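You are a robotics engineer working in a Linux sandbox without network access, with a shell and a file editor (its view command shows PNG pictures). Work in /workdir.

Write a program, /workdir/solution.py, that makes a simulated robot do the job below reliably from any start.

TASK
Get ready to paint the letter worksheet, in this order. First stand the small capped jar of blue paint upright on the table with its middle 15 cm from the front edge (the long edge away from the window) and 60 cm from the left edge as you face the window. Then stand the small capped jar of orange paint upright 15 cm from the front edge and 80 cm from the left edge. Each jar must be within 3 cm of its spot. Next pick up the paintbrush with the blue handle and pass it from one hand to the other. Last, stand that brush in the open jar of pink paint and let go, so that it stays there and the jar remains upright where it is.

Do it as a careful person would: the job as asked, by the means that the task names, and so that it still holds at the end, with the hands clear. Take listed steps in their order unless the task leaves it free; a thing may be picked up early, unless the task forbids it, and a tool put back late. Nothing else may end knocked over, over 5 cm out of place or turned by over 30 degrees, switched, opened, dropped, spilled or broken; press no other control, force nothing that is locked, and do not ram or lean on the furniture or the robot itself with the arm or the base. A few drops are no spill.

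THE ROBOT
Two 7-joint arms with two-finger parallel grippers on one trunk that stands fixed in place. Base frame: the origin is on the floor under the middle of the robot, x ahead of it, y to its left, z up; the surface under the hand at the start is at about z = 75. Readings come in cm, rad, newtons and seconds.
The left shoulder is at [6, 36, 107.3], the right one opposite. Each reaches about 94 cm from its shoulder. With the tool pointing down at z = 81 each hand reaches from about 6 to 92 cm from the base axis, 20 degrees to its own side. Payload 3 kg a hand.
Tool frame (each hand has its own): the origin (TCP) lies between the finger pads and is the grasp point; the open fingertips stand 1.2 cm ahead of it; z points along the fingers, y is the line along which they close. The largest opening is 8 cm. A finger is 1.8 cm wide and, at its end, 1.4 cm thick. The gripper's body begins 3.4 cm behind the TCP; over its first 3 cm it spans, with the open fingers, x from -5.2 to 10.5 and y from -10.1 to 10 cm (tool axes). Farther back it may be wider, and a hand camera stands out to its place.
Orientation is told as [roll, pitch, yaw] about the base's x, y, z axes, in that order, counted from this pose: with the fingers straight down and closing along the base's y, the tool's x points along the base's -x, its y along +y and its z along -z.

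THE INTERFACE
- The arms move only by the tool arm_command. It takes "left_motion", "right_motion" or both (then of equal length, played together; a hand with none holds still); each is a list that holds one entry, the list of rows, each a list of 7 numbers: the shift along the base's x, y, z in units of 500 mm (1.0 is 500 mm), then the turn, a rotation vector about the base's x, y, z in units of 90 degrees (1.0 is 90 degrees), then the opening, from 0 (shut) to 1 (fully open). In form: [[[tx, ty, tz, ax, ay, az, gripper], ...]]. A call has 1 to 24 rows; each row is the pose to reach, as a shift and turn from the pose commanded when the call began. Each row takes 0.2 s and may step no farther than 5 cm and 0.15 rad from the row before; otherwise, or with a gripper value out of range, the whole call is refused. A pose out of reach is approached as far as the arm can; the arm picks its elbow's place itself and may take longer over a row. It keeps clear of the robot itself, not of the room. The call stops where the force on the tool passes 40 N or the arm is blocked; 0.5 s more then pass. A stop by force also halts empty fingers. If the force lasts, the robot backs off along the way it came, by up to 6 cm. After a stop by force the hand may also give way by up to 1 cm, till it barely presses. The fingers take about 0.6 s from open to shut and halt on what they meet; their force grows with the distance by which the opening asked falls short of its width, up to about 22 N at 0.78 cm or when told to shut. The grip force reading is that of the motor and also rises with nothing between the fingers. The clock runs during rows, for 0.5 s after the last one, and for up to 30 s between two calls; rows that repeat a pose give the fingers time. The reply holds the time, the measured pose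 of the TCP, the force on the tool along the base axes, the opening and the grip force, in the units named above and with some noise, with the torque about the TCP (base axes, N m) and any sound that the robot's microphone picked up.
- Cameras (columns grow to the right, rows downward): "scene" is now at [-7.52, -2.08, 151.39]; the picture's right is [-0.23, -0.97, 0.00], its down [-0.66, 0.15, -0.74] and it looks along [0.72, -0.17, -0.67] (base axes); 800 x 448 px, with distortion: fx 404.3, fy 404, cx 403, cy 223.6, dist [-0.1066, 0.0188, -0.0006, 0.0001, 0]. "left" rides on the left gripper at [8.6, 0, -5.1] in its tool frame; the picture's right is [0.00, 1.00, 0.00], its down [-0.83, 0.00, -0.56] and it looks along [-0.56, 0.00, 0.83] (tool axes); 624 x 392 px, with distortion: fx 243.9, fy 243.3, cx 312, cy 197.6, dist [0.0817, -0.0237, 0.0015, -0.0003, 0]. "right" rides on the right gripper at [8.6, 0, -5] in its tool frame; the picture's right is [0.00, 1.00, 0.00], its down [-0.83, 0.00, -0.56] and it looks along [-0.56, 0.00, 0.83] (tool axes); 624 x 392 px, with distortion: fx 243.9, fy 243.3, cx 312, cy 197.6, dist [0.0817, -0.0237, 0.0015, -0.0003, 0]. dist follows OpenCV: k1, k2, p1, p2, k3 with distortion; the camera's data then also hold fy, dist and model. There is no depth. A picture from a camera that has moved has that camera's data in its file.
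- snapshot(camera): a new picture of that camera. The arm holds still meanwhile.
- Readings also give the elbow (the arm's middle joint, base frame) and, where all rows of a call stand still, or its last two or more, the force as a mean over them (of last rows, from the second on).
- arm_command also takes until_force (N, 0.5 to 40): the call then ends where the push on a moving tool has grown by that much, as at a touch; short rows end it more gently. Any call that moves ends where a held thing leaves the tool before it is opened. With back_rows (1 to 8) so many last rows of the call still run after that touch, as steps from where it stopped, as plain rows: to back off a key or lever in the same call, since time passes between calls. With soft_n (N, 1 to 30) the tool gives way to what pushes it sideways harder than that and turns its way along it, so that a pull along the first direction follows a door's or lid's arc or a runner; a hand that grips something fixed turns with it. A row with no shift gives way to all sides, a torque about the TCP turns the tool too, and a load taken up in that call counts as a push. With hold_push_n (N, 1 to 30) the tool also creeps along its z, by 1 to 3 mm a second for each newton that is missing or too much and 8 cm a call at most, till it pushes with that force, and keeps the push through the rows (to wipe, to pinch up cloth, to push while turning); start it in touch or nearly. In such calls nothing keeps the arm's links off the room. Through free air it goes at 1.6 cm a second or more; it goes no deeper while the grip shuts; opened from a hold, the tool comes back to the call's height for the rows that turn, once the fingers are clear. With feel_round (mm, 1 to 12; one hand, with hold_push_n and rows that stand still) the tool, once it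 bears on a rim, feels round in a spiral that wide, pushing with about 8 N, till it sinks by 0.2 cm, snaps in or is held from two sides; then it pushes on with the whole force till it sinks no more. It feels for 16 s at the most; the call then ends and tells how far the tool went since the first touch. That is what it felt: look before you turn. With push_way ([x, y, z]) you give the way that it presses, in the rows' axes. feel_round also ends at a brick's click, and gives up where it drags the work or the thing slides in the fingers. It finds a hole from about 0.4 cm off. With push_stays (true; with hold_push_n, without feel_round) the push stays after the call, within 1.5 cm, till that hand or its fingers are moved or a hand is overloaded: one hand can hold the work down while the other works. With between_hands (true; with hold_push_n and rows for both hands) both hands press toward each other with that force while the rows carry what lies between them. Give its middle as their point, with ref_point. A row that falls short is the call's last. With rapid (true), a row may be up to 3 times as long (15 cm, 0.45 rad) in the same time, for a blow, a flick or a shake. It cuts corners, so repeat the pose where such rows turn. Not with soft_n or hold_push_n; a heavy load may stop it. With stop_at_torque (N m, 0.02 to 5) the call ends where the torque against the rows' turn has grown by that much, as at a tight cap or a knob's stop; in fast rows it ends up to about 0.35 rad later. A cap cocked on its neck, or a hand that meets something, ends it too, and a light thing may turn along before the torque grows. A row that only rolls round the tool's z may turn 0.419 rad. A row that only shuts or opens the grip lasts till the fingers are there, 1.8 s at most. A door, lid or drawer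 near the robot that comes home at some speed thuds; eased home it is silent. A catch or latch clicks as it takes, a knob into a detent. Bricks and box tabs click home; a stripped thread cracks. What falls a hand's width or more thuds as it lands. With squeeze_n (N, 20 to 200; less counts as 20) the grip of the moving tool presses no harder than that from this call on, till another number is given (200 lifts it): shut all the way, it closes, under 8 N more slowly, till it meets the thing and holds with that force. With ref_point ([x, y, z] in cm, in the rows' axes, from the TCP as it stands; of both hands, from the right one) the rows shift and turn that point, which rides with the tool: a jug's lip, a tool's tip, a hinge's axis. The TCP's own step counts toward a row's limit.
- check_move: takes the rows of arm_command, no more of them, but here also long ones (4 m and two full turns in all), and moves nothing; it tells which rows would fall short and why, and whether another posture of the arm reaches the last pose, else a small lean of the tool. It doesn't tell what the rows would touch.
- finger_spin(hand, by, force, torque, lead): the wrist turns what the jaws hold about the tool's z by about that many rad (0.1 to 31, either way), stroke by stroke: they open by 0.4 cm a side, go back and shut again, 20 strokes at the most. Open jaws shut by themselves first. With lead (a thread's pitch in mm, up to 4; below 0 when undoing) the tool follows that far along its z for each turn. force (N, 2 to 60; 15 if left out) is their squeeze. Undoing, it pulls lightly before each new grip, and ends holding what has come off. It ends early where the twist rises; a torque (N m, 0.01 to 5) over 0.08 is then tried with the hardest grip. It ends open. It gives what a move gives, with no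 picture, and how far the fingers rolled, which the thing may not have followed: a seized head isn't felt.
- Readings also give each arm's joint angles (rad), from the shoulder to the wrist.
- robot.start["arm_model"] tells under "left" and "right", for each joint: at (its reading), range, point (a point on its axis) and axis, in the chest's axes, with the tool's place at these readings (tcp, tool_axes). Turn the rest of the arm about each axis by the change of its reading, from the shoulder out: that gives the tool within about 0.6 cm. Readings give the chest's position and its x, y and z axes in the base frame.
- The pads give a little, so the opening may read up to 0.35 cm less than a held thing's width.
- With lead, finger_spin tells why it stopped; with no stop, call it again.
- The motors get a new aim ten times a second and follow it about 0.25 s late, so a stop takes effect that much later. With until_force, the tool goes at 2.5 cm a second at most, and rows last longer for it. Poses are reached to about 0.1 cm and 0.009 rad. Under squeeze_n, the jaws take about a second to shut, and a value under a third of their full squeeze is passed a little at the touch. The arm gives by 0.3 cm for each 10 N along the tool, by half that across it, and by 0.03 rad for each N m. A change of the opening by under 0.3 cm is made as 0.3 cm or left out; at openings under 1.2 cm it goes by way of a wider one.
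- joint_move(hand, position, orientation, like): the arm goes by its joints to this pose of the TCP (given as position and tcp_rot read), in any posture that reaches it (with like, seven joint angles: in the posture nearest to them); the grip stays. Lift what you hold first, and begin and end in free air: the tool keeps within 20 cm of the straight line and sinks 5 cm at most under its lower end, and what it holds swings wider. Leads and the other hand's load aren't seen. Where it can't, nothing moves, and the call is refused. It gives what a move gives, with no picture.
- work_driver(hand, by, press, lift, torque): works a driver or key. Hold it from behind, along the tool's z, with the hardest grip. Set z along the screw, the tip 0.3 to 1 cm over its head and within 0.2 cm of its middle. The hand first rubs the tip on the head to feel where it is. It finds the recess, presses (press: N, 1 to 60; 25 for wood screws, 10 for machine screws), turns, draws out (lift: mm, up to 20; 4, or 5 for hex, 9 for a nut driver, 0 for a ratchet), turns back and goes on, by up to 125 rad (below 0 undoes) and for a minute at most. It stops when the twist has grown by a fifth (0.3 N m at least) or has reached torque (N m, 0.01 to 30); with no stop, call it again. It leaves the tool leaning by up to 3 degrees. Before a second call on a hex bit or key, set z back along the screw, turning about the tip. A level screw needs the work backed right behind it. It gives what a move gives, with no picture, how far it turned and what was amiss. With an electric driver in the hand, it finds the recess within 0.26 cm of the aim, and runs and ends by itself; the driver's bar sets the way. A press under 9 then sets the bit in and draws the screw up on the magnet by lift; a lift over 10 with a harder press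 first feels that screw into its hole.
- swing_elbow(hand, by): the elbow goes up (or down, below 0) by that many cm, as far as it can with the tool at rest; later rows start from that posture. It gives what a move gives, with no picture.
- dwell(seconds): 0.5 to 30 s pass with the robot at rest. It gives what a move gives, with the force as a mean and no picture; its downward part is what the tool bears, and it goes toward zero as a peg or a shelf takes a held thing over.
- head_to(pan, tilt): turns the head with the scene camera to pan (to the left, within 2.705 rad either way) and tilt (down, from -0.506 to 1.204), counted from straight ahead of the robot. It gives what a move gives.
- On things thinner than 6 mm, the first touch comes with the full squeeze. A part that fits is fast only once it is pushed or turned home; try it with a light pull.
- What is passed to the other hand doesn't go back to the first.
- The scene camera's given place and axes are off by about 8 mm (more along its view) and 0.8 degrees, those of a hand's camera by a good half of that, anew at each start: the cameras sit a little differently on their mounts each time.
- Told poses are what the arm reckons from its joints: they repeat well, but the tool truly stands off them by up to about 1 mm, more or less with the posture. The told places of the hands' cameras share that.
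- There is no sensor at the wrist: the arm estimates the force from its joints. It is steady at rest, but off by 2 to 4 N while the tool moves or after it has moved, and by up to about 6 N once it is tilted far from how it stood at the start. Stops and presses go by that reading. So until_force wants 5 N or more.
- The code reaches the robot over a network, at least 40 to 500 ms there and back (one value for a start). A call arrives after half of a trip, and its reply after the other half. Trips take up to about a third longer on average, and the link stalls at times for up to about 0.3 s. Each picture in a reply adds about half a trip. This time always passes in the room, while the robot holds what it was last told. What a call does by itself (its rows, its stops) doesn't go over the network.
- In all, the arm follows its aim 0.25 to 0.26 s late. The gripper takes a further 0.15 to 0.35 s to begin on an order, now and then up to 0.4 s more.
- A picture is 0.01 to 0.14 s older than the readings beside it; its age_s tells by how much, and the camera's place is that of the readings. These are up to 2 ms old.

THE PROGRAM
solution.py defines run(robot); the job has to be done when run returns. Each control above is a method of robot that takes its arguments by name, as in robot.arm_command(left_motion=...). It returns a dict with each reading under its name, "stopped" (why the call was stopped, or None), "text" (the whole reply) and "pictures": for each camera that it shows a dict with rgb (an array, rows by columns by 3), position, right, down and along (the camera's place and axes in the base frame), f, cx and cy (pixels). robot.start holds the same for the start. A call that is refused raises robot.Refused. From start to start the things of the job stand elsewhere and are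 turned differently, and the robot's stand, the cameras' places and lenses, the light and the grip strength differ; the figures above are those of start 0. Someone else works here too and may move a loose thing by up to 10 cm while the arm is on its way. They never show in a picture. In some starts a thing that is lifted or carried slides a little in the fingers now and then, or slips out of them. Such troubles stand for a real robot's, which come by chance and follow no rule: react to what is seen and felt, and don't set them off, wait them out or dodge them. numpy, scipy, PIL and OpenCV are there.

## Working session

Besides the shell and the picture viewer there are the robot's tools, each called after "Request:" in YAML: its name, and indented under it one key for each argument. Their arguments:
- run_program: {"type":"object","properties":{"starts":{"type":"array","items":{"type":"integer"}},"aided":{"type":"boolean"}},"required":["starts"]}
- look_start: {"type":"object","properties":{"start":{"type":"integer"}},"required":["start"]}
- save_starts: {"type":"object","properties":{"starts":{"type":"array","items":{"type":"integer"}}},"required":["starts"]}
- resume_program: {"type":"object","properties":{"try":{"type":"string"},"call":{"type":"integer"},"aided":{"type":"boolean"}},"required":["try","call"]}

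Start 0 reads:
t: 0.0
left_position: [57.14, 31.52, 104.74]
left_tcp_rot: [0.0, -0.002, -0.002]
left_wrist_force: [0.0, 0.0, 0.0]
left_wrist_torque: [0.0, 0.0, 0.0]
left_finger_gap: 8.0
left_grasp_force: 0.0
left_joint angles: [0.04, -0.077, 0.045, 2.222, 0.005, 0.993, 0.082]
left_elbow: [11.8, 35.4, 139.4]
right_position: [54.89, -12.76, 108.8]
right_tcp_rot: [0.0, 0.0, 0.0]
right_wrist_force: [0.0, 0.0, 0.0]
right_wrist_torque: [0.0, 0.0, 0.0]
right_finger_gap: 8.0
right_grasp_force: 0.1
right_joint angles: [0.339, -0.031, 0.103, 2.061, 0.003, 1.112, 0.442]
right_elbow: [12.51, -32.8, 139.09]
chest position: [-0.01, 0.01, 107.32]
chest axes: [[1.0, 0.0, 0.0], [0.0, 1.0, 0.0], [0.0, 0.0, 1.0]]
head pan, tilt: [-0.23, 0.738]
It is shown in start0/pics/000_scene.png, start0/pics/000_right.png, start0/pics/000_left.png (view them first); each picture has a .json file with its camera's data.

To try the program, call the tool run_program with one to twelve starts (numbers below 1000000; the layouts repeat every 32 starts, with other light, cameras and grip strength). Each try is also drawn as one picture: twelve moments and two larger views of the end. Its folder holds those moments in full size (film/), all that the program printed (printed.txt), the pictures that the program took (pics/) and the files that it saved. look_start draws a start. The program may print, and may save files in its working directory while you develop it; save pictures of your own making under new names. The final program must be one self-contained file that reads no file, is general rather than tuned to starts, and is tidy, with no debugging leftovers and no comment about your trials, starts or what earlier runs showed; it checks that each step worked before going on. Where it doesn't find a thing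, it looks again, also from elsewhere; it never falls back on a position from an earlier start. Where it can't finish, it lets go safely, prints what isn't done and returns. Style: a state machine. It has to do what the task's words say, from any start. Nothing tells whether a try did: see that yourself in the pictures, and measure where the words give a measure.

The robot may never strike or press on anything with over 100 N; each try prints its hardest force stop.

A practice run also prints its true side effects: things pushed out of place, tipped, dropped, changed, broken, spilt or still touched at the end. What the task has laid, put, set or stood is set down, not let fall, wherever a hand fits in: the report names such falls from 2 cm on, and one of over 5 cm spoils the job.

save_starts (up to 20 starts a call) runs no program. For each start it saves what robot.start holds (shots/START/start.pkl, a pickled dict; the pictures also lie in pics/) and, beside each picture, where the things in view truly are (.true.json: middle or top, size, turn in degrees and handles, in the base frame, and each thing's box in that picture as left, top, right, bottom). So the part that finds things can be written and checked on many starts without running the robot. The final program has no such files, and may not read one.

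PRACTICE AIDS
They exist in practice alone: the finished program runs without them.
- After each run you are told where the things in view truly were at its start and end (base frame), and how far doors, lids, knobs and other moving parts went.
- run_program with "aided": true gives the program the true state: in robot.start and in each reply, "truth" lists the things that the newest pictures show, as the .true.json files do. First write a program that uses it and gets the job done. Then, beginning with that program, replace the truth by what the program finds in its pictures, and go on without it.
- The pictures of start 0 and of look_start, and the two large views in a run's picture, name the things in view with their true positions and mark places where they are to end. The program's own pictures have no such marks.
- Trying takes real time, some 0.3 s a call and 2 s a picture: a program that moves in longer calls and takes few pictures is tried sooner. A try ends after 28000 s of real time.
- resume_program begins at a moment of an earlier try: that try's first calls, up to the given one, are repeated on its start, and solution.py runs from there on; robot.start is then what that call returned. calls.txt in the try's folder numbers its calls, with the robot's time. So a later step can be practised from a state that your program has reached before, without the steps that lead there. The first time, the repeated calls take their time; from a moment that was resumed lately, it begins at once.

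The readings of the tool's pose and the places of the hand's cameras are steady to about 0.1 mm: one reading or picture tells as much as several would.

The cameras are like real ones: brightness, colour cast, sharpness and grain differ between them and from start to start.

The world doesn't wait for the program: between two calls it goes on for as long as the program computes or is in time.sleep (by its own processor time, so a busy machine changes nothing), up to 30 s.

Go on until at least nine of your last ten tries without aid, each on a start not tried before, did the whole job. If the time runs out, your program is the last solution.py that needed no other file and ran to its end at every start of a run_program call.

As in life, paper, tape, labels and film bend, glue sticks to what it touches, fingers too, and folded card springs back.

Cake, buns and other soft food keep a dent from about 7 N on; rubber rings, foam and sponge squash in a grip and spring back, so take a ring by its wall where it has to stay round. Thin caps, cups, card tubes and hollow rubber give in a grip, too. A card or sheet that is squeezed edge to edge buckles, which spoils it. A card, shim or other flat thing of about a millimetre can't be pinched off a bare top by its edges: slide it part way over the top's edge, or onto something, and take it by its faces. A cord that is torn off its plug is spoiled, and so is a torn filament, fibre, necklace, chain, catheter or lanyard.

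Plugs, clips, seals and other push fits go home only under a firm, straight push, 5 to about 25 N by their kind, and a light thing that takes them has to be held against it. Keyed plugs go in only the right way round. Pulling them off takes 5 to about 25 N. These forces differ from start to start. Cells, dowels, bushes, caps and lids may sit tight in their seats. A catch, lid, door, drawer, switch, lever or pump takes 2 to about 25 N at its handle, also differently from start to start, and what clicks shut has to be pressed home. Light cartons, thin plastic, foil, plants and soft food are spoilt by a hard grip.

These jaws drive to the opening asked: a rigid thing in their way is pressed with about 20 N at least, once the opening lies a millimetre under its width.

```bash
cd /workdir; ls -laR . | head -50; cat start0/pics/*.json
```

```text
.:
total 16
drwxr-xr-x  4 agent agent 4096 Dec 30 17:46 .
drwxr-xr-x 22 root  root  4096 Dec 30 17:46 ..
drwxr-xr-x  2 agent agent 4096 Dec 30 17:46 pics
drwxr-xr-x  3 agent agent 4096 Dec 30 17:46 start0

./pics:
total 8
drwxr-xr-x 2 agent agent 4096 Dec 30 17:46 .
drwxr-xr-x 4 agent agent 4096 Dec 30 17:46 ..

./start0:
total 12
drwxr-xr-x 3 agent agent 4096 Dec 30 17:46 .
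drwxr-xr-x 4 agent agent 4096 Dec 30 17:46 ..
drwxr-xr-x 2 agent agent 4096 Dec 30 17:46 pics

./start0/pics:
total 1184
drwxr-xr-x 2 agent agent   4096 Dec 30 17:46 .
drwxr-xr-x 3 agent agent   4096 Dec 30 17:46 ..
-rw-r--r-- 1 agent agent    274 Jan  1  1970 000_left.json
-rw-r--r-- 1 agent agent 342350 Jan  1  1970 000_left.png
-rw-r--r-- 1 agent agent    275 Jan  1  1970 000_right.json
-rw-r--r-- 1 agent agent 288766 Jan  1  1970 000_right.png
-rw-r--r-- 1 agent agent    275 Jan  1  1970 000_scene.json
-rw-r--r-- 1 agent agent 556326 Jan  1  1970 000_scene.png
{"position": [48.59, 31.53, 109.76], "right": [0.0012, 1.0, -0.0008], "down": [0.8256, -0.0005, 0.5643], "along": [0.5643, -0.0013, -0.8256], "f": 243.9, "cx": 312.0, "cy": 197.6, "fy": 243.3, "dist": [0.0817, -0.0237, 0.0015, -0.0003, 0], "model": "radial", "age_s": 0.097}{"position": [46.36, -12.81, 113.82], "right": [-0.0002, 1.0, -0.0011], "down": [0.8264, 0.0007, 0.5631], "along": [0.5631, -0.0008, -0.8264], "f": 243.9, "cx": 312.0, "cy": 197.6, "fy": 243.3, "dist": [0.0817, -0.0237, 0.0015, -0.0003, 0], "model": "radial", "age_s": 0.116}{"position": [-7.52, -2.08, 151.39], "right": [-0.228, -0.9737, 0.0], "down": [-0.6552, 0.1534, -0.7397], "along": [0.7203, -0.1686, -0.6729], "f": 404.3, "cx": 403.0, "cy": 223.6, "fy": 404.0, "dist": [-0.1066, 0.0188, -0.0006, 0.0001, 0], "model": "radial", "age_s": 0.091}
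```

View /workdir/start0/pics/000_scene.png

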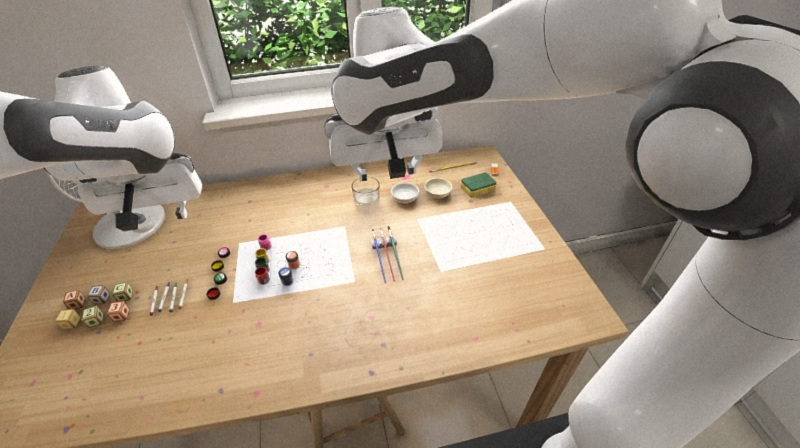

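View /workdir/start0/pics/000_right.png

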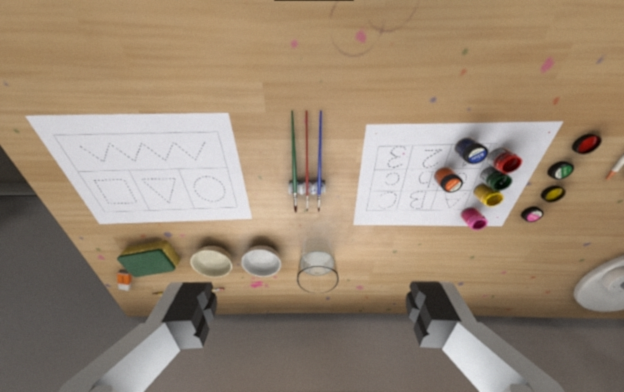

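View /workdir/start0/pics/000_left.png

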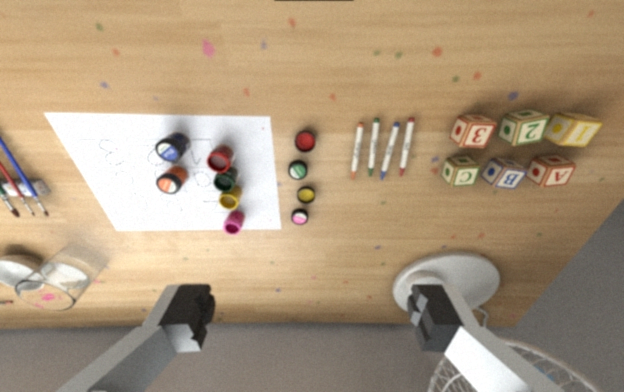

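Request:
look_start:
  start: 0

```text
t: 0.0
left_position: [57.14, 31.52, 104.74]
left_tcp_rot: [0.0, -0.002, -0.002]
left_wrist_force: [0.0, 0.0, 0.0]
left_wrist_torque: [0.0, 0.0, 0.0]
left_finger_gap: 8.0
left_grasp_force: 0.0
left_joint angles: [0.04, -0.077, 0.045, 2.222, 0.005, 0.993, 0.082]
left_elbow: [11.8, 35.4, 139.4]
right_position: [54.89, -12.76, 108.8]
right_tcp_rot: [0.0, 0.0, 0.0]
right_wrist_force: [0.0, 0.0, 0.0]
right_wrist_torque: [0.0, 0.0, 0.0]
right_finger_gap: 8.0
right_grasp_force: 0.1
right_joint angles: [0.339, -0.031, 0.103, 2.061, 0.003, 1.112, 0.442]
right_elbow: [12.51, -32.8, 139.09]
chest position: [-0.01, 0.01, 107.32]
chest axes: [[1.0, 0.0, 0.0], [0.0, 1.0, 0.0], [0.0, 0.0, 1.0]]
head pan, tilt: [-0.23, 0.738]
pictures: runs/001_start0/pics/000_scene.png, runs/001_start0/pics/000_right.png, runs/001_start0/pics/000_left.png
```

Request:
save_starts:
  starts: [0,1,2,3,4,5,6,7,8,9,10,11,12,13,14,15]

```text
shots/0: start.pkl, 
shots/1: start.pkl, 
shots/2: start.pkl, 
shots/3: start.pkl, 
shots/4: start.pkl, 
shots/5: start.pkl, 
shots/6: start.pkl, 
shots/7: start.pkl, 
shots/8: start.pkl, 
shots/9: start.pkl, 
shots/10: start.pkl, 
shots/11: start.pkl, 
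shots/12: start.pkl, 
shots/13: start.pkl, 
shots/14: start.pkl, 
shots/15: start.pkl, 
```

View /workdir/runs/001_start0/pics/000_scene.png

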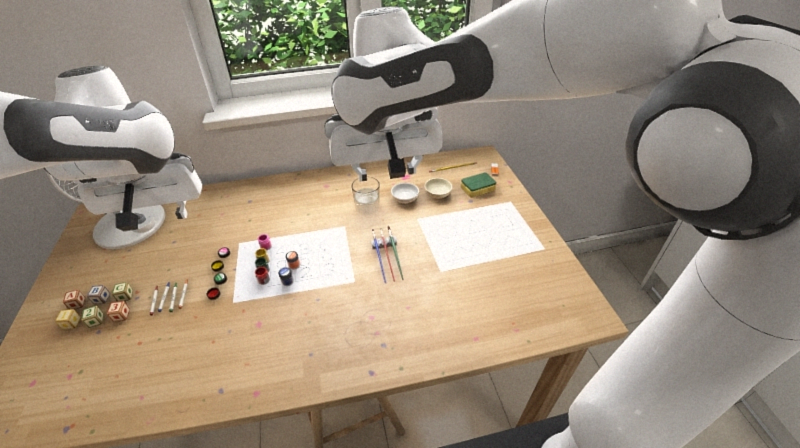

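```bash
cd /workdir; ls -R shots/0 runs; for f in shots/0/pics/*true.json; do echo $f; cat $f; echo; done; python3 -c "
import pickle
d=pickle.load(open('shots/0/start.pkl','rb'))
for k,v in d.items():
    if k=='pictures':
        for c,p in v.items(): print(c,{a:(b if a!='rgb' else b.shape) for a,b in p.items()})
    else: print(k,v)
"; nproc; free -g; python3 -V; pip list 2>/dev/null
```

```text
runs:
001_start0

runs/001_start0:
pics

runs/001_start0/pics:
000_left.json
000_left.png
000_right.json
000_right.png
000_scene.json
000_scene.png

shots/0:
pics
start.pkl

shots/0/pics:
000_left.json
000_left.png
000_right.json
000_right.png
000_scene.json
000_scene.png
shots/0/pics/*true.json

stopped None
text t: 0.0
left_position: [57.14, 31.52, 104.74]
left_tcp_rot: [0.0, -0.002, -0.002]
left_wrist_force: [0.0, 0.0, 0.0]
left_wrist_torque: [0.0, 0.0, 0.0]
left_finger_gap: 8.0
left_grasp_force: 0.0
left_joint angles: [0.04, -0.077, 0.045, 2.222, 0.005, 0.993, 0.082]
left_elbow: [11.8, 35.4, 139.4]
right_position: [54.89, -12.76, 108.8]
right_tcp_rot: [0.0, 0.0, 0.0]
right_wrist_force: [0.0, 0.0, 0.0]
right_wrist_torque: [0.0, 0.0, 0.0]
right_finger_gap: 8.0
right_grasp_force: 0.1
right_joint angles: [0.339, -0.031, 0.103, 2.061, 0.003, 1.112, 0.442]
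right_elbow: [12.51, -32.8, 139.09]
chest position: [-0.01, 0.01, 107.32]
chest axes: [[1.0, 0.0, 0.0], [0.0, 1.0, 0.0], [0.0, 0.0, 1.0]]
head pan, tilt: [-0.23, 0.738]
t 0.0
left_position [57.14, 31.52, 104.74]
left_tcp_rot [0.0, -0.002, -0.002]
left_wrist_force [0.0, 0.0, 0.0]
left_wrist_torque [0.0, 0.0, 0.0]
left_finger_gap 8.0
left_grasp_force 0.0
left_joint angles [0.04, -0.077, 0.045, 2.222, 0.005, 0.993, 0.082]
left_elbow [11.8, 35.4, 139.4]
right_position [54.89, -12.76, 108.8]
right_tcp_rot [0.0, 0.0, 0.0]
right_wrist_force [0.0, 0.0, 0.0]
right_wrist_torque [0.0, 0.0, 0.0]
right_finger_gap 8.0
right_grasp_force 0.1
right_joint angles [0.339, -0.031, 0.103, 2.061, 0.003, 1.112, 0.442]
right_elbow [12.51, -32.8, 139.09]
chest position [-0.01, 0.01, 107.32]
chest axes [[1.0, 0.0, 0.0], [0.0, 1.0, 0.0], [0.0, 0.0, 1.0]]
head pan, tilt [-0.23, 0.738]
scene {'position': array([ -7.52,  -2.08, 151.39]), 'right': array([-0.228 , -0.9737,  0.    ]), 'down': array([-0.6552,  0.1534, -0.7397]), 'along': array([ 0.7203, -0.1686, -0.6729]), 'f': 404.3, 'cx': 403.0, 'cy': 223.6, 'fy': 404.0, 'dist': array([-1.066e-01,  1.880e-02, -6.000e-04,  1.000e-04,  0.000e+00]), 'model': 'radial', 'age_s': 0.091, 'rgb': (448, 800, 3)}
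right {'position': array([ 46.36, -12.81, 113.82]), 'right': array([-2.0e-04,  1.0e+00, -1.1e-03]), 'down': array([8.264e-01, 7.000e-04, 5.631e-01]), 'along': array([ 5.631e-01, -8.000e-04, -8.264e-01]), 'f': 243.9, 'cx': 312.0, 'cy': 197.6, 'fy': 243.3, 'dist': array([ 0.0817, -0.0237,  0.0015, -0.0003,  0.    ]), 'model': 'radial', 'age_s': 0.116, 'rgb': (392, 624, 3)}
left {'position': array([ 48.59,  31.53, 109.76]), 'right': array([ 1.2e-03,  1.0e+00, -8.0e-04]), 'down': array([ 8.256e-01, -5.000e-04,  5.643e-01]), 'along': array([ 0.5643, -0.0013, -0.8256]), 'f': 243.9, 'cx': 312.0, 'cy': 197.6, 'fy': 243.3, 'dist': array([ 0.0817, -0.0237,  0.0015, -0.0003,  0.    ]), 'model': 'radial', 'age_s': 0.097, 'rgb': (392, 624, 3)}
arm_model {'left': {'at': [0.04014, -0.07627, 0.04608, 2.22268, 0.00454, 0.99397, 0.08186], 'range': [[-2.86234, 2.86234], [-1.72788, 1.72788], [-2.86234, 2.86234], [0.10472, 3.03687], [-2.86234, 2.86234], [-0.57596, 3.12414], [-3.64774, 2.07694]], 'point': [[6.0, 36.0, 0.0], [6.0, 36.0, 0.0], [3.59, 36.1, 31.51], [11.79, 35.39, 32.14], [48.36, 32.28, 18.15], [48.36, 32.28, 18.15], [57.14, 31.54, 7.46]], 'axis': [[0.0, 0.0, -1.0], [0.0402, 0.9992, 0.0], [0.0761, -0.0031, -0.9971], [0.0861, 0.9963, 0.0035], [-0.8359, 0.0703, 0.5444], [0.0836, 0.9965, -0.0003], [-0.0011, 0.0004, 1.0]], 'slides': [False, False, False, False, False, False, False], 'tcp': [57.15, 31.53, -2.54], 'tool_axes': [[-1.0, 0.0019, -0.0012], [0.0019, 1.0, -0.0004], [0.0011, -0.0004, -1.0]]}, 'right': {'at': [0.33894, -0.03107, 0.1035, 2.06123, 0.00332, 1.1116, 0.44104], 'range': [[-2.86234, 2.86234], [-1.72788, 1.72788], [-2.86234, 2.86234], [0.10472, 3.03687], [-2.86234, 2.86234], [-0.57596, 3.12414], [-3.64774, 2.07694]], 'point': [[6.0, -36.0, 0.0], [6.0, -36.0, 0.0], [5.08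, -36.33, 31.58], [12.53, -32.79, 31.84], [46.95, -16.52, 22.2], [46.95, -16.52, 22.2], [54.9, -12.77, 11.5]], 'axis': [[0.0, 0.0, 1.0], [-0.3325, 0.9431, 0.0], [-0.0293, -0.0103, 0.9995], [-0.4282, 0.9037, -0.0032], [0.8105, 0.3825, -0.4436], [-0.4269, 0.9043, -0.0003], [-0.0002, -0.0005, -1.0]], 'slides': [False, False, False, False, False, False, False], 'tcp': [54.9, -12.77, 1.5], 'tool_axes': [[-1.0, 0.0, 0.0002], [0.0, 1.0, -0.0005], [-0.0002, -0.0005, -1.0]]}}
2
               total        used        free      shared  buff/cache   available
Mem:               3           0           3           0           0           3
Swap:              0           0           0
Python 3.13.15cat: 'shots/0/pics/*true.json': No such file or directory
```

```bash
cd /workdir; find . -name "*true*"; ls -la shots/1/pics pics; python3 -c "
import cv2,numpy,scipy,PIL; print(cv2.__version__,numpy.__version__,scipy.__version__,PIL.__version__)
import numpy as np
for k in range(0,16,8):
    ims=[cv2.imread(f'shots/{i}/pics/000_scene.png') for i in range(k,k+8)]
    rows=[np.hstack(ims[j:j+2]) for j in range(0,8,2)]
    cv2.imwrite(f'/tmp/m{k}.png',np.vstack(rows))
"; python3 -c "import matplotlib" ; python3 -c "import torch"; python3 -c "import sklearn"; which gcc
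```

```text
pics:
total 8
drwxr-xr-x 2 agent agent 4096 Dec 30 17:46 .
drwxr-xr-x 6 agent agent 4096 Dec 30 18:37 ..

shots/1/pics:
total 1112
drwxr-xr-x 2 agent agent   4096 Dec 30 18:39 .
drwxr-xr-x 3 agent agent   4096 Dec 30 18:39 ..
-rw-r--r-- 1 agent agent    273 Jan  1  1970 000_left.json
-rw-r--r-- 1 agent agent 350206 Jan  1  1970 000_left.png
-rw-r--r-- 1 agent agent    275 Jan  1  1970 000_right.json
-rw-r--r-- 1 agent agent 330265 Jan  1  1970 000_right.png
-rw-r--r-- 1 agent agent    272 Jan  1  1970 000_scene.json
-rw-r--r-- 1 agent agent 431929 Jan  1  1970 000_scene.png
4.12.0 2.3.5 1.16.1 12.3.0Traceback (most recent call last):
  File "<string>", line 1, in <module>
    import matplotlib
ModuleNotFoundError: No module named 'matplotlib'
Traceback (most recent call last):
  File "<string>", line 1, in <module>
    import torch
ModuleNotFoundError: No module named 'torch'
Traceback (most recent call last):
  File "<string>", line 1, in <module>
    import sklearn
ModuleNotFoundError: No module named 'sklearn'
which: no gcc in (/usr/local/sbin:/usr/local/bin:/usr/sbin:/usr/bin:/sbin:/bin)
```

View /tmp/m0.png

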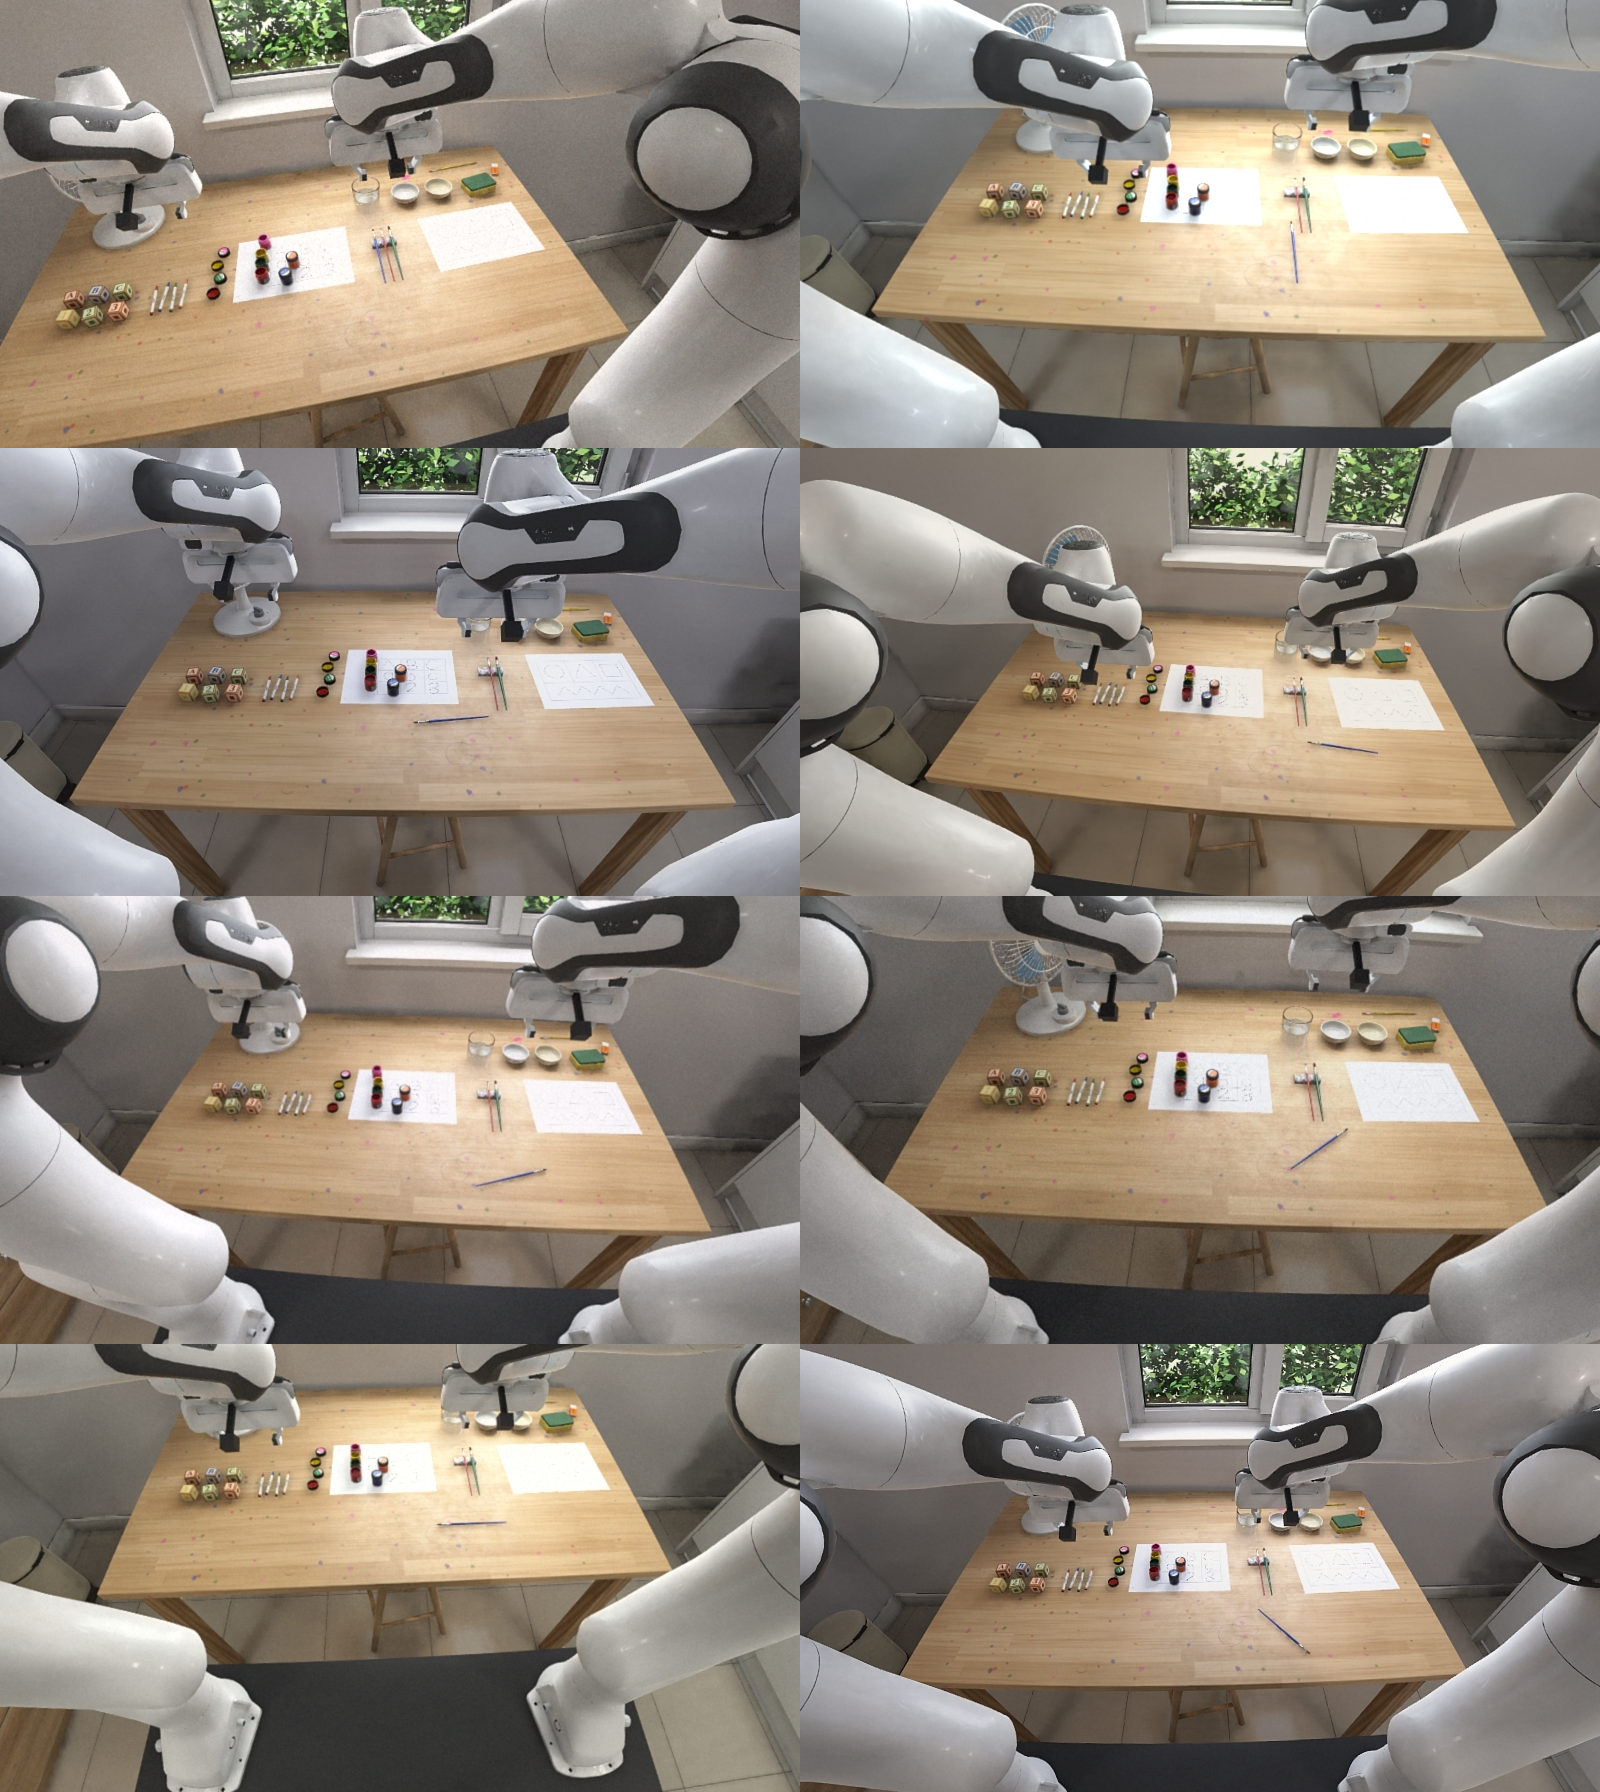

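View /tmp/m8.png

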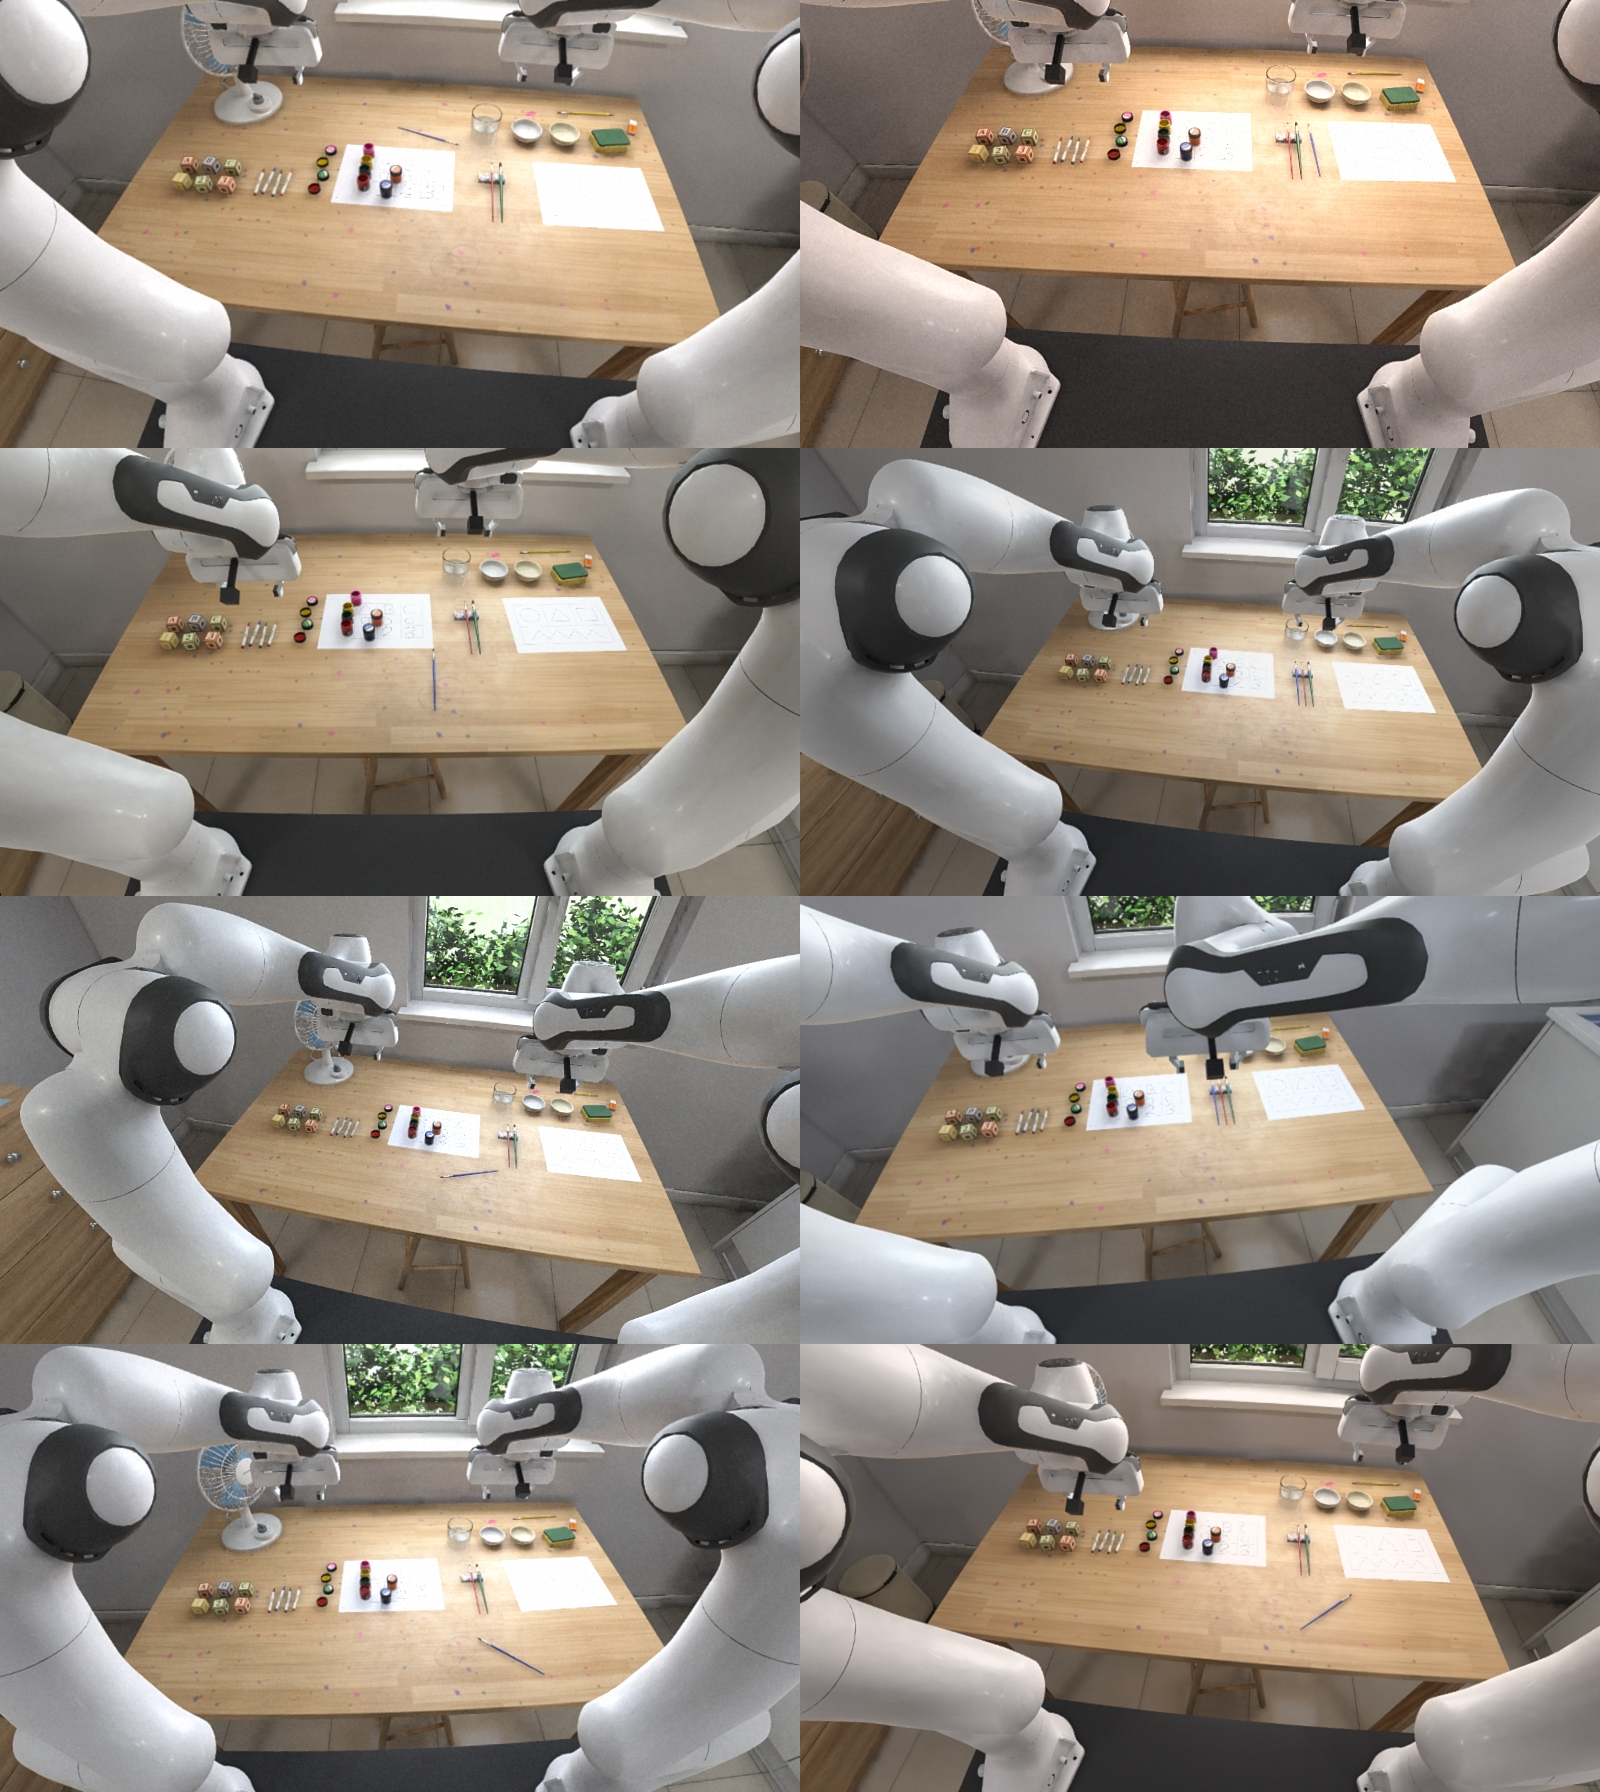

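```bash
cd /workdir; python3 -c "
import pickle,numpy as np,cv2
for i in range(16):
    d=pickle.load(open(f'shots/{i}/start.pkl','rb'))
    s=d['pictures']['scene'];l=d['pictures']['left']
    print(i,d['left_position'],d['left_tcp_rot'],d['right_position'],d['right_tcp_rot'],d['chest position'],d['head pan, tilt'],s['position'],s['f'],s['rgb'].shape,l['f'],l['rgb'].shape,l['dist'],l['model'],s['model'])
im=cv2.imread('shots/0/pics/000_left.png')
a=cv2.resize(im[100:260,130:330],None,fx=5,fy=5,interpolation=cv2.INTER_CUBIC)
im=cv2.imread('shots/0/pics/000_right.png')
b=cv2.resize(im[90:250,260:460],None,fx=5,fy=5,interpolation=cv2.INTER_CUBIC)
cv2.imwrite('/tmp/z.png',np.hstack([a,b]))
"
```

```text
0 [57.14, 31.52, 104.74] [0.0, -0.002, -0.002] [54.89, -12.76, 108.8] [0.0, 0.0, 0.0] [-0.01, 0.01, 107.32] [-0.23, 0.738] [ -7.52  -2.08 151.39] 404.3 (448, 800, 3) 243.9 (392, 624, 3) [ 0.0817 -0.0237  0.0015 -0.0003  0.    ] radial radial
1 [50.25, 19.85, 102.03] [0.0, 0.0, -0.002] [56.25, -19.38, 108.83] [0.0, 0.0, 0.0] [0.02, 0.0, 107.3] [0.033, 0.822] [ -7.74   0.29 150.64] 426.2 (448, 800, 3) 243.9 (392, 624, 3) [ 0.0817 -0.0237  0.0015 -0.0003  0.    ] radial radial
2 [60.48, 29.87, 108.62] [0.0, 0.0, 0.0] [49.04, -15.43, 108.94] [0.0, 0.0, 0.0] [-0.01, -0.0, 107.29] [0.007, 0.744] [-7.3100e+00  7.0000e-02  1.5134e+02] 411.4 (448, 800, 3) 243.9 (392, 624, 3) [ 0.0817 -0.0237  0.0015 -0.0003  0.    ] radial radial
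3 [50.05, 27.04, 100.71] [0.0, -0.002, -0.002] [61.47, -20.5, 99.91] [0.0, 0.0, 0.0] [-0.0, -0.01, 107.31] [0.091, 0.716] [ -7.22   0.83 151.6 ] 368.8 (448, 800, 3) 243.9 (392, 624, 3) [ 0.0817 -0.0237  0.0015 -0.0003  0.    ] radial radial
4 [58.7, 36.42, 102.85] [0.0, -0.002, 0.0] [51.2, -23.71, 110.13] [0.0, 0.0, 0.0] [0.01, -0.02, 107.28] [0.072, 0.848] [ -7.9    0.61 150.41] 362.5 (448, 800, 3) 243.9 (392, 624, 3) [ 0.0817 -0.0237  0.0015 -0.0003  0.    ] radial radial
5 [57.47, 17.47, 103.27] [0.0, 0.0, 0.0] [60.94, -22.31, 108.44] [0.0, 0.0, 0.0] [0.0, -0.01, 107.29] [0.021, 0.874] [ -8.03   0.18 150.2 ] 419.6 (448, 800, 3) 243.9 (392, 624, 3) [ 0.0817 -0.0237  0.0015 -0.0003  0.    ] radial radial
6 [50.04, 25.45, 104.5] [0.0, 0.0, 0.0] [54.73, -21.33, 103.53] [0.0, 0.0, 0.0] [-0.01, 0.0, 107.29] [-0.063, 1.007] [ -8.93  -0.47 149.14] 369.4 (448, 800, 3) 243.9 (392, 624, 3) [ 0.0817 -0.0237  0.0015 -0.0003  0.    ] radial radial
7 [51.91, 24.66, 103.3] [0.0, 0.0, 0.0] [55.95, -18.18, 103.01] [0.0, 0.0, 0.0] [-0.01, 0.0, 107.29] [-0.021, 0.792] [ -7.57  -0.17 150.9 ] 343.1 (448, 800, 3) 243.9 (392, 624, 3) [ 0.0817 -0.0237  0.0015 -0.0003  0.    ] radial radial
8 [58.12, 33.57, 106.46] [0.0, 0.0, 0.0] [63.71, -19.36, 106.29] [0.0, 0.0, 0.0] [0.0, 0.01, 107.3] [0.099, 0.915] [ -8.32   0.8  149.87] 406.7 (448, 800, 3) 243.9 (392, 624, 3) [ 0.0817 -0.0237  0.0015 -0.0003  0.    ] radial radial
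9 [53.93, 25.81, 104.64] [0.0, 0.0, 0.0] [62.63, -22.2, 106.23] [0.0, 0.0, 0.0] [0.0, -0.01, 107.3] [0.037, 0.976] [ -8.7    0.29 149.38] 406.7 (448, 800, 3) 243.9 (392, 624, 3) [ 0.0817 -0.0237  0.0015 -0.0003  0.    ] radial radial
10 [51.0, 28.04, 100.44] [0.0, 0.0, 0.0] [62.28, -13.69, 106.48] [0.0, -0.002, 0.0] [-0.0, -0.02, 107.31] [0.012, 0.916] [-8.3100e+00  1.0000e-01  1.4985e+02] 391.7 (448, 800, 3) 243.9 (392, 624, 3) [ 0.0817 -0.0237  0.0015 -0.0003  0.    ] radial radial
11 [56.49, 28.55, 102.99] [0.0, -0.002, 0.002] [64.11, -21.58, 100.65] [0.0, -0.002, 0.002] [-0.01, 0.01, 107.31] [0.122, 0.791] [ -7.62   1.08 150.91] 321.4 (448, 800, 3) 243.9 (392, 624, 3) [ 0.0817 -0.0237  0.0015 -0.0003  0.    ] radial radial
12 [62.54, 27.06, 108.87] [0.0, 0.0, 0.0] [59.36, -21.18, 107.78] [-0.002, 0.0, 0.002] [0.0, 0.01, 107.29] [0.178, 0.742] [ -7.45   1.61 151.36] 322.4 (448, 800, 3) 243.9 (392, 624, 3) [ 0.0817 -0.0237  0.0015 -0.0003  0.    ] radial radial
13 [54.97, 33.11, 102.09] [0.0, 0.0, -0.002] [40.59, -6.15, 109.98] [0.0, 0.0, 0.0] [0.01, -0.02, 107.3] [-0.094, 0.846] [ -7.91  -0.8  150.43] 351.6 (448, 800, 3) 243.9 (392, 624, 3) [ 0.0817 -0.0237  0.0015 -0.0003  0.    ] radial radial
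14 [64.84, 22.22, 105.86] [0.002, -0.002, -0.002] [63.92, -27.82, 105.71] [0.0, 0.0, 0.0] [-0.01, 0.01, 107.29] [-0.031, 0.761] [ -7.4   -0.28 151.19] 352.6 (448, 800, 3) 243.9 (392, 624, 3) [ 0.0817 -0.0237  0.0015 -0.0003  0.    ] radial radial
15 [48.13, 29.21, 102.57] [0.0, 0.002, 0.0] [60.02, -28.67, 110.19] [0.0, 0.0, 0.004] [-0.0, 0.01, 107.3] [0.113, 0.853] [ -7.97   0.97 150.38] 365.0 (448, 800, 3) 243.9 (392, 624, 3) [ 0.0817 -0.0237  0.0015 -0.0003  0.    ] radial radial
```

View /tmp/z.png

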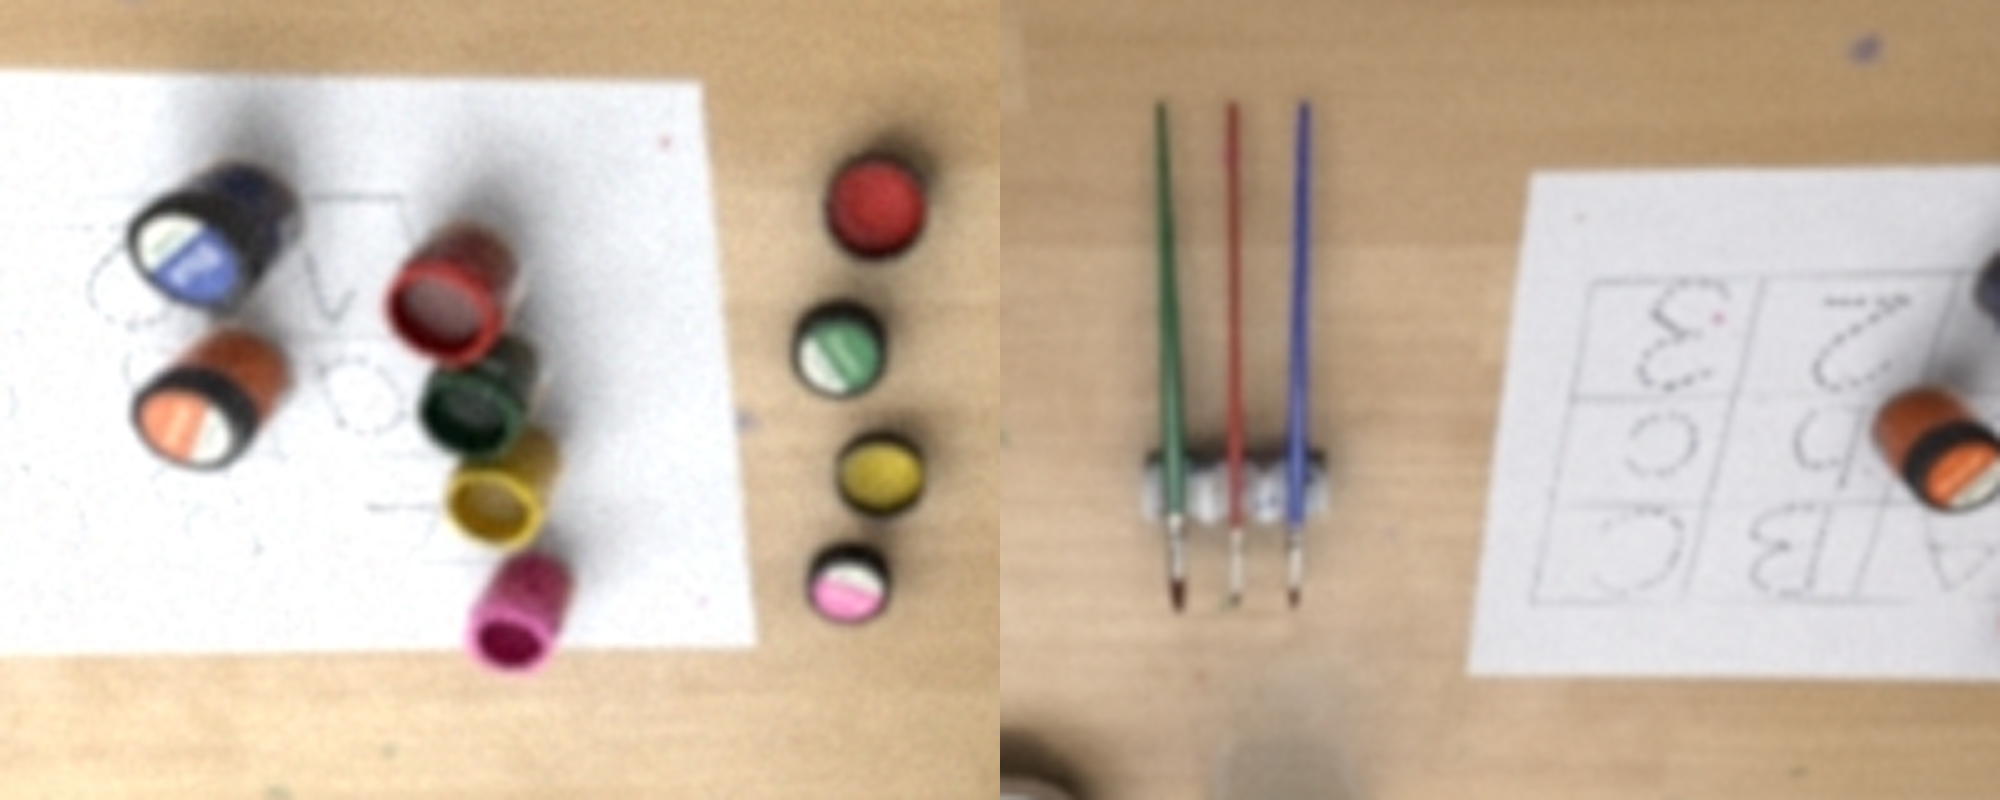

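Request:
save_starts:
  starts: [16,17,18,19,20,21,22,23,24,25,26,27,28,29,30,31]

```text
shots/16: start.pkl, 
shots/17: start.pkl, 
shots/18: start.pkl, 
shots/19: start.pkl, 
shots/20: start.pkl, 
shots/21: start.pkl, 
shots/22: start.pkl, 
shots/23: start.pkl, 
shots/24: start.pkl, 
shots/25: start.pkl, 
shots/26: start.pkl, 
shots/27: start.pkl, 
shots/28: start.pkl, 
shots/29: start.pkl, 
shots/30: start.pkl, 
shots/31: start.pkl, 
```

```bash
mkdir -p /workdir/dev; cd /workdir/dev; cat > geo.py <<'E'
import numpy as np, cv2, pickle, json
class Cam:
    def __init__(s,p):
        s.rgb=p.get('rgb'); s.c=np.array(p['position'],float)
        s.R=np.array([p['right'],p['down'],p['along']],float)
        s.K=np.array([[p['f'],0,p['cx']],[0,p.get('fy',p['f']),p['cy']],[0,0,1.]])
        s.d=np.array(p.get('dist',[0]*5),float)
    def proj(s,P):
        P=np.asarray(P,float); q=(P-s.c)@s.R.T
        z=np.maximum(q[...,2],1e-6);x=q[...,0]/z;y=q[...,1]/z
        k1,k2,p1,p2,k3=s.d; r2=x*x+y*y; bad=(r2>3.2)|(q[...,2]<=0)
        g=1+k1*r2+k2*r2*r2+k3*r2**3
        xd=x*g+2*p1*x*y+p2*(r2+2*x*x); yd=y*g+p1*(r2+2*y*y)+2*p2*x*y
        uv=np.stack([xd*s.K[0,0]+s.K[0,2],yd*s.K[1,1]+s.K[1,2]],-1); uv[bad]=-1e4
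        return uv
    def ray(s,uv):
        uv=np.asarray(uv,float); sh=uv.shape[:-1]
        n=cv2.undistortPointsIter(uv.reshape(-1,1,2),s.K,s.d,None,None,(3,50,1e-9)).reshape(-1,2)
        r=np.c_[n,np.ones(len(n))]@s.R
        return (r/np.linalg.norm(r,axis=1,keepdims=True)).reshape(sh+(3,))
    def onz(s,uv,z):
        r=s.ray(uv); return s.c+r*((z-s.c[2])/r[...,2])[...,None]
    def top(s,z,x0,x1,y0,y1,res):
        xs=np.arange(x1,x0,-res);ys=np.arange(y1,y0,-res)
        X,Y=np.meshgrid(xs,ys,indexing='ij')
        uv=s.proj(np.stack([X,Y,np.full_like(X,z)],-1)).astype(np.float32)
        return cv2.remap(s.rgb,uv[...,0],uv[...,1],cv2.INTER_CUBIC)
def load(i): return pickle.load(open(f'/workdir/shots/{i}/start.pkl','rb'))
def loadpic(path):
    p=json.load(open(path[:-4]+'.json')); p['rgb']=cv2.imread(path)[...,::-1].copy(); return p
def save(n,im): cv2.imwrite(n,np.ascontiguousarray(im[...,::-1]))
def tri(cams,uvs):
    A=np.zeros((3,3));b=np.zeros(3)
    for c,u in zip(cams,uvs):
        r=c.ray(np.array(u,float));M=np.eye(3)-np.outer(r,r);A+=M;b+=M@c.c
    return np.linalg.solve(A,b)
E
python3 -c "
from geo import *
for k in (0,16):
  ims=[]
  for i in range(k,k+16):
    d=load(i); im=Cam(d['pictures']['scene']).top(75,5,115,-85,95,0.4)
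    for x in range(10,115,10): cv2.line(im,(0,int((115-x)/.4)),(6,int((115-x)/.4)),(255,0,0))
    for y in range(-80,95,10): cv2.line(im,(int((95-y)/.4),0),(int((95-y)/.4),6 if y else 16),(255,0,0))
    cv2.putText(im,str(i),(10,30),0,1,(255,255,0),2)
    ims.append(im)
  save(f'/tmp/t{k}.png',np.vstack([np.hstack(ims[j:j+4]) for j in range(0,16,4)]))
"
```

```text
(no output)
```

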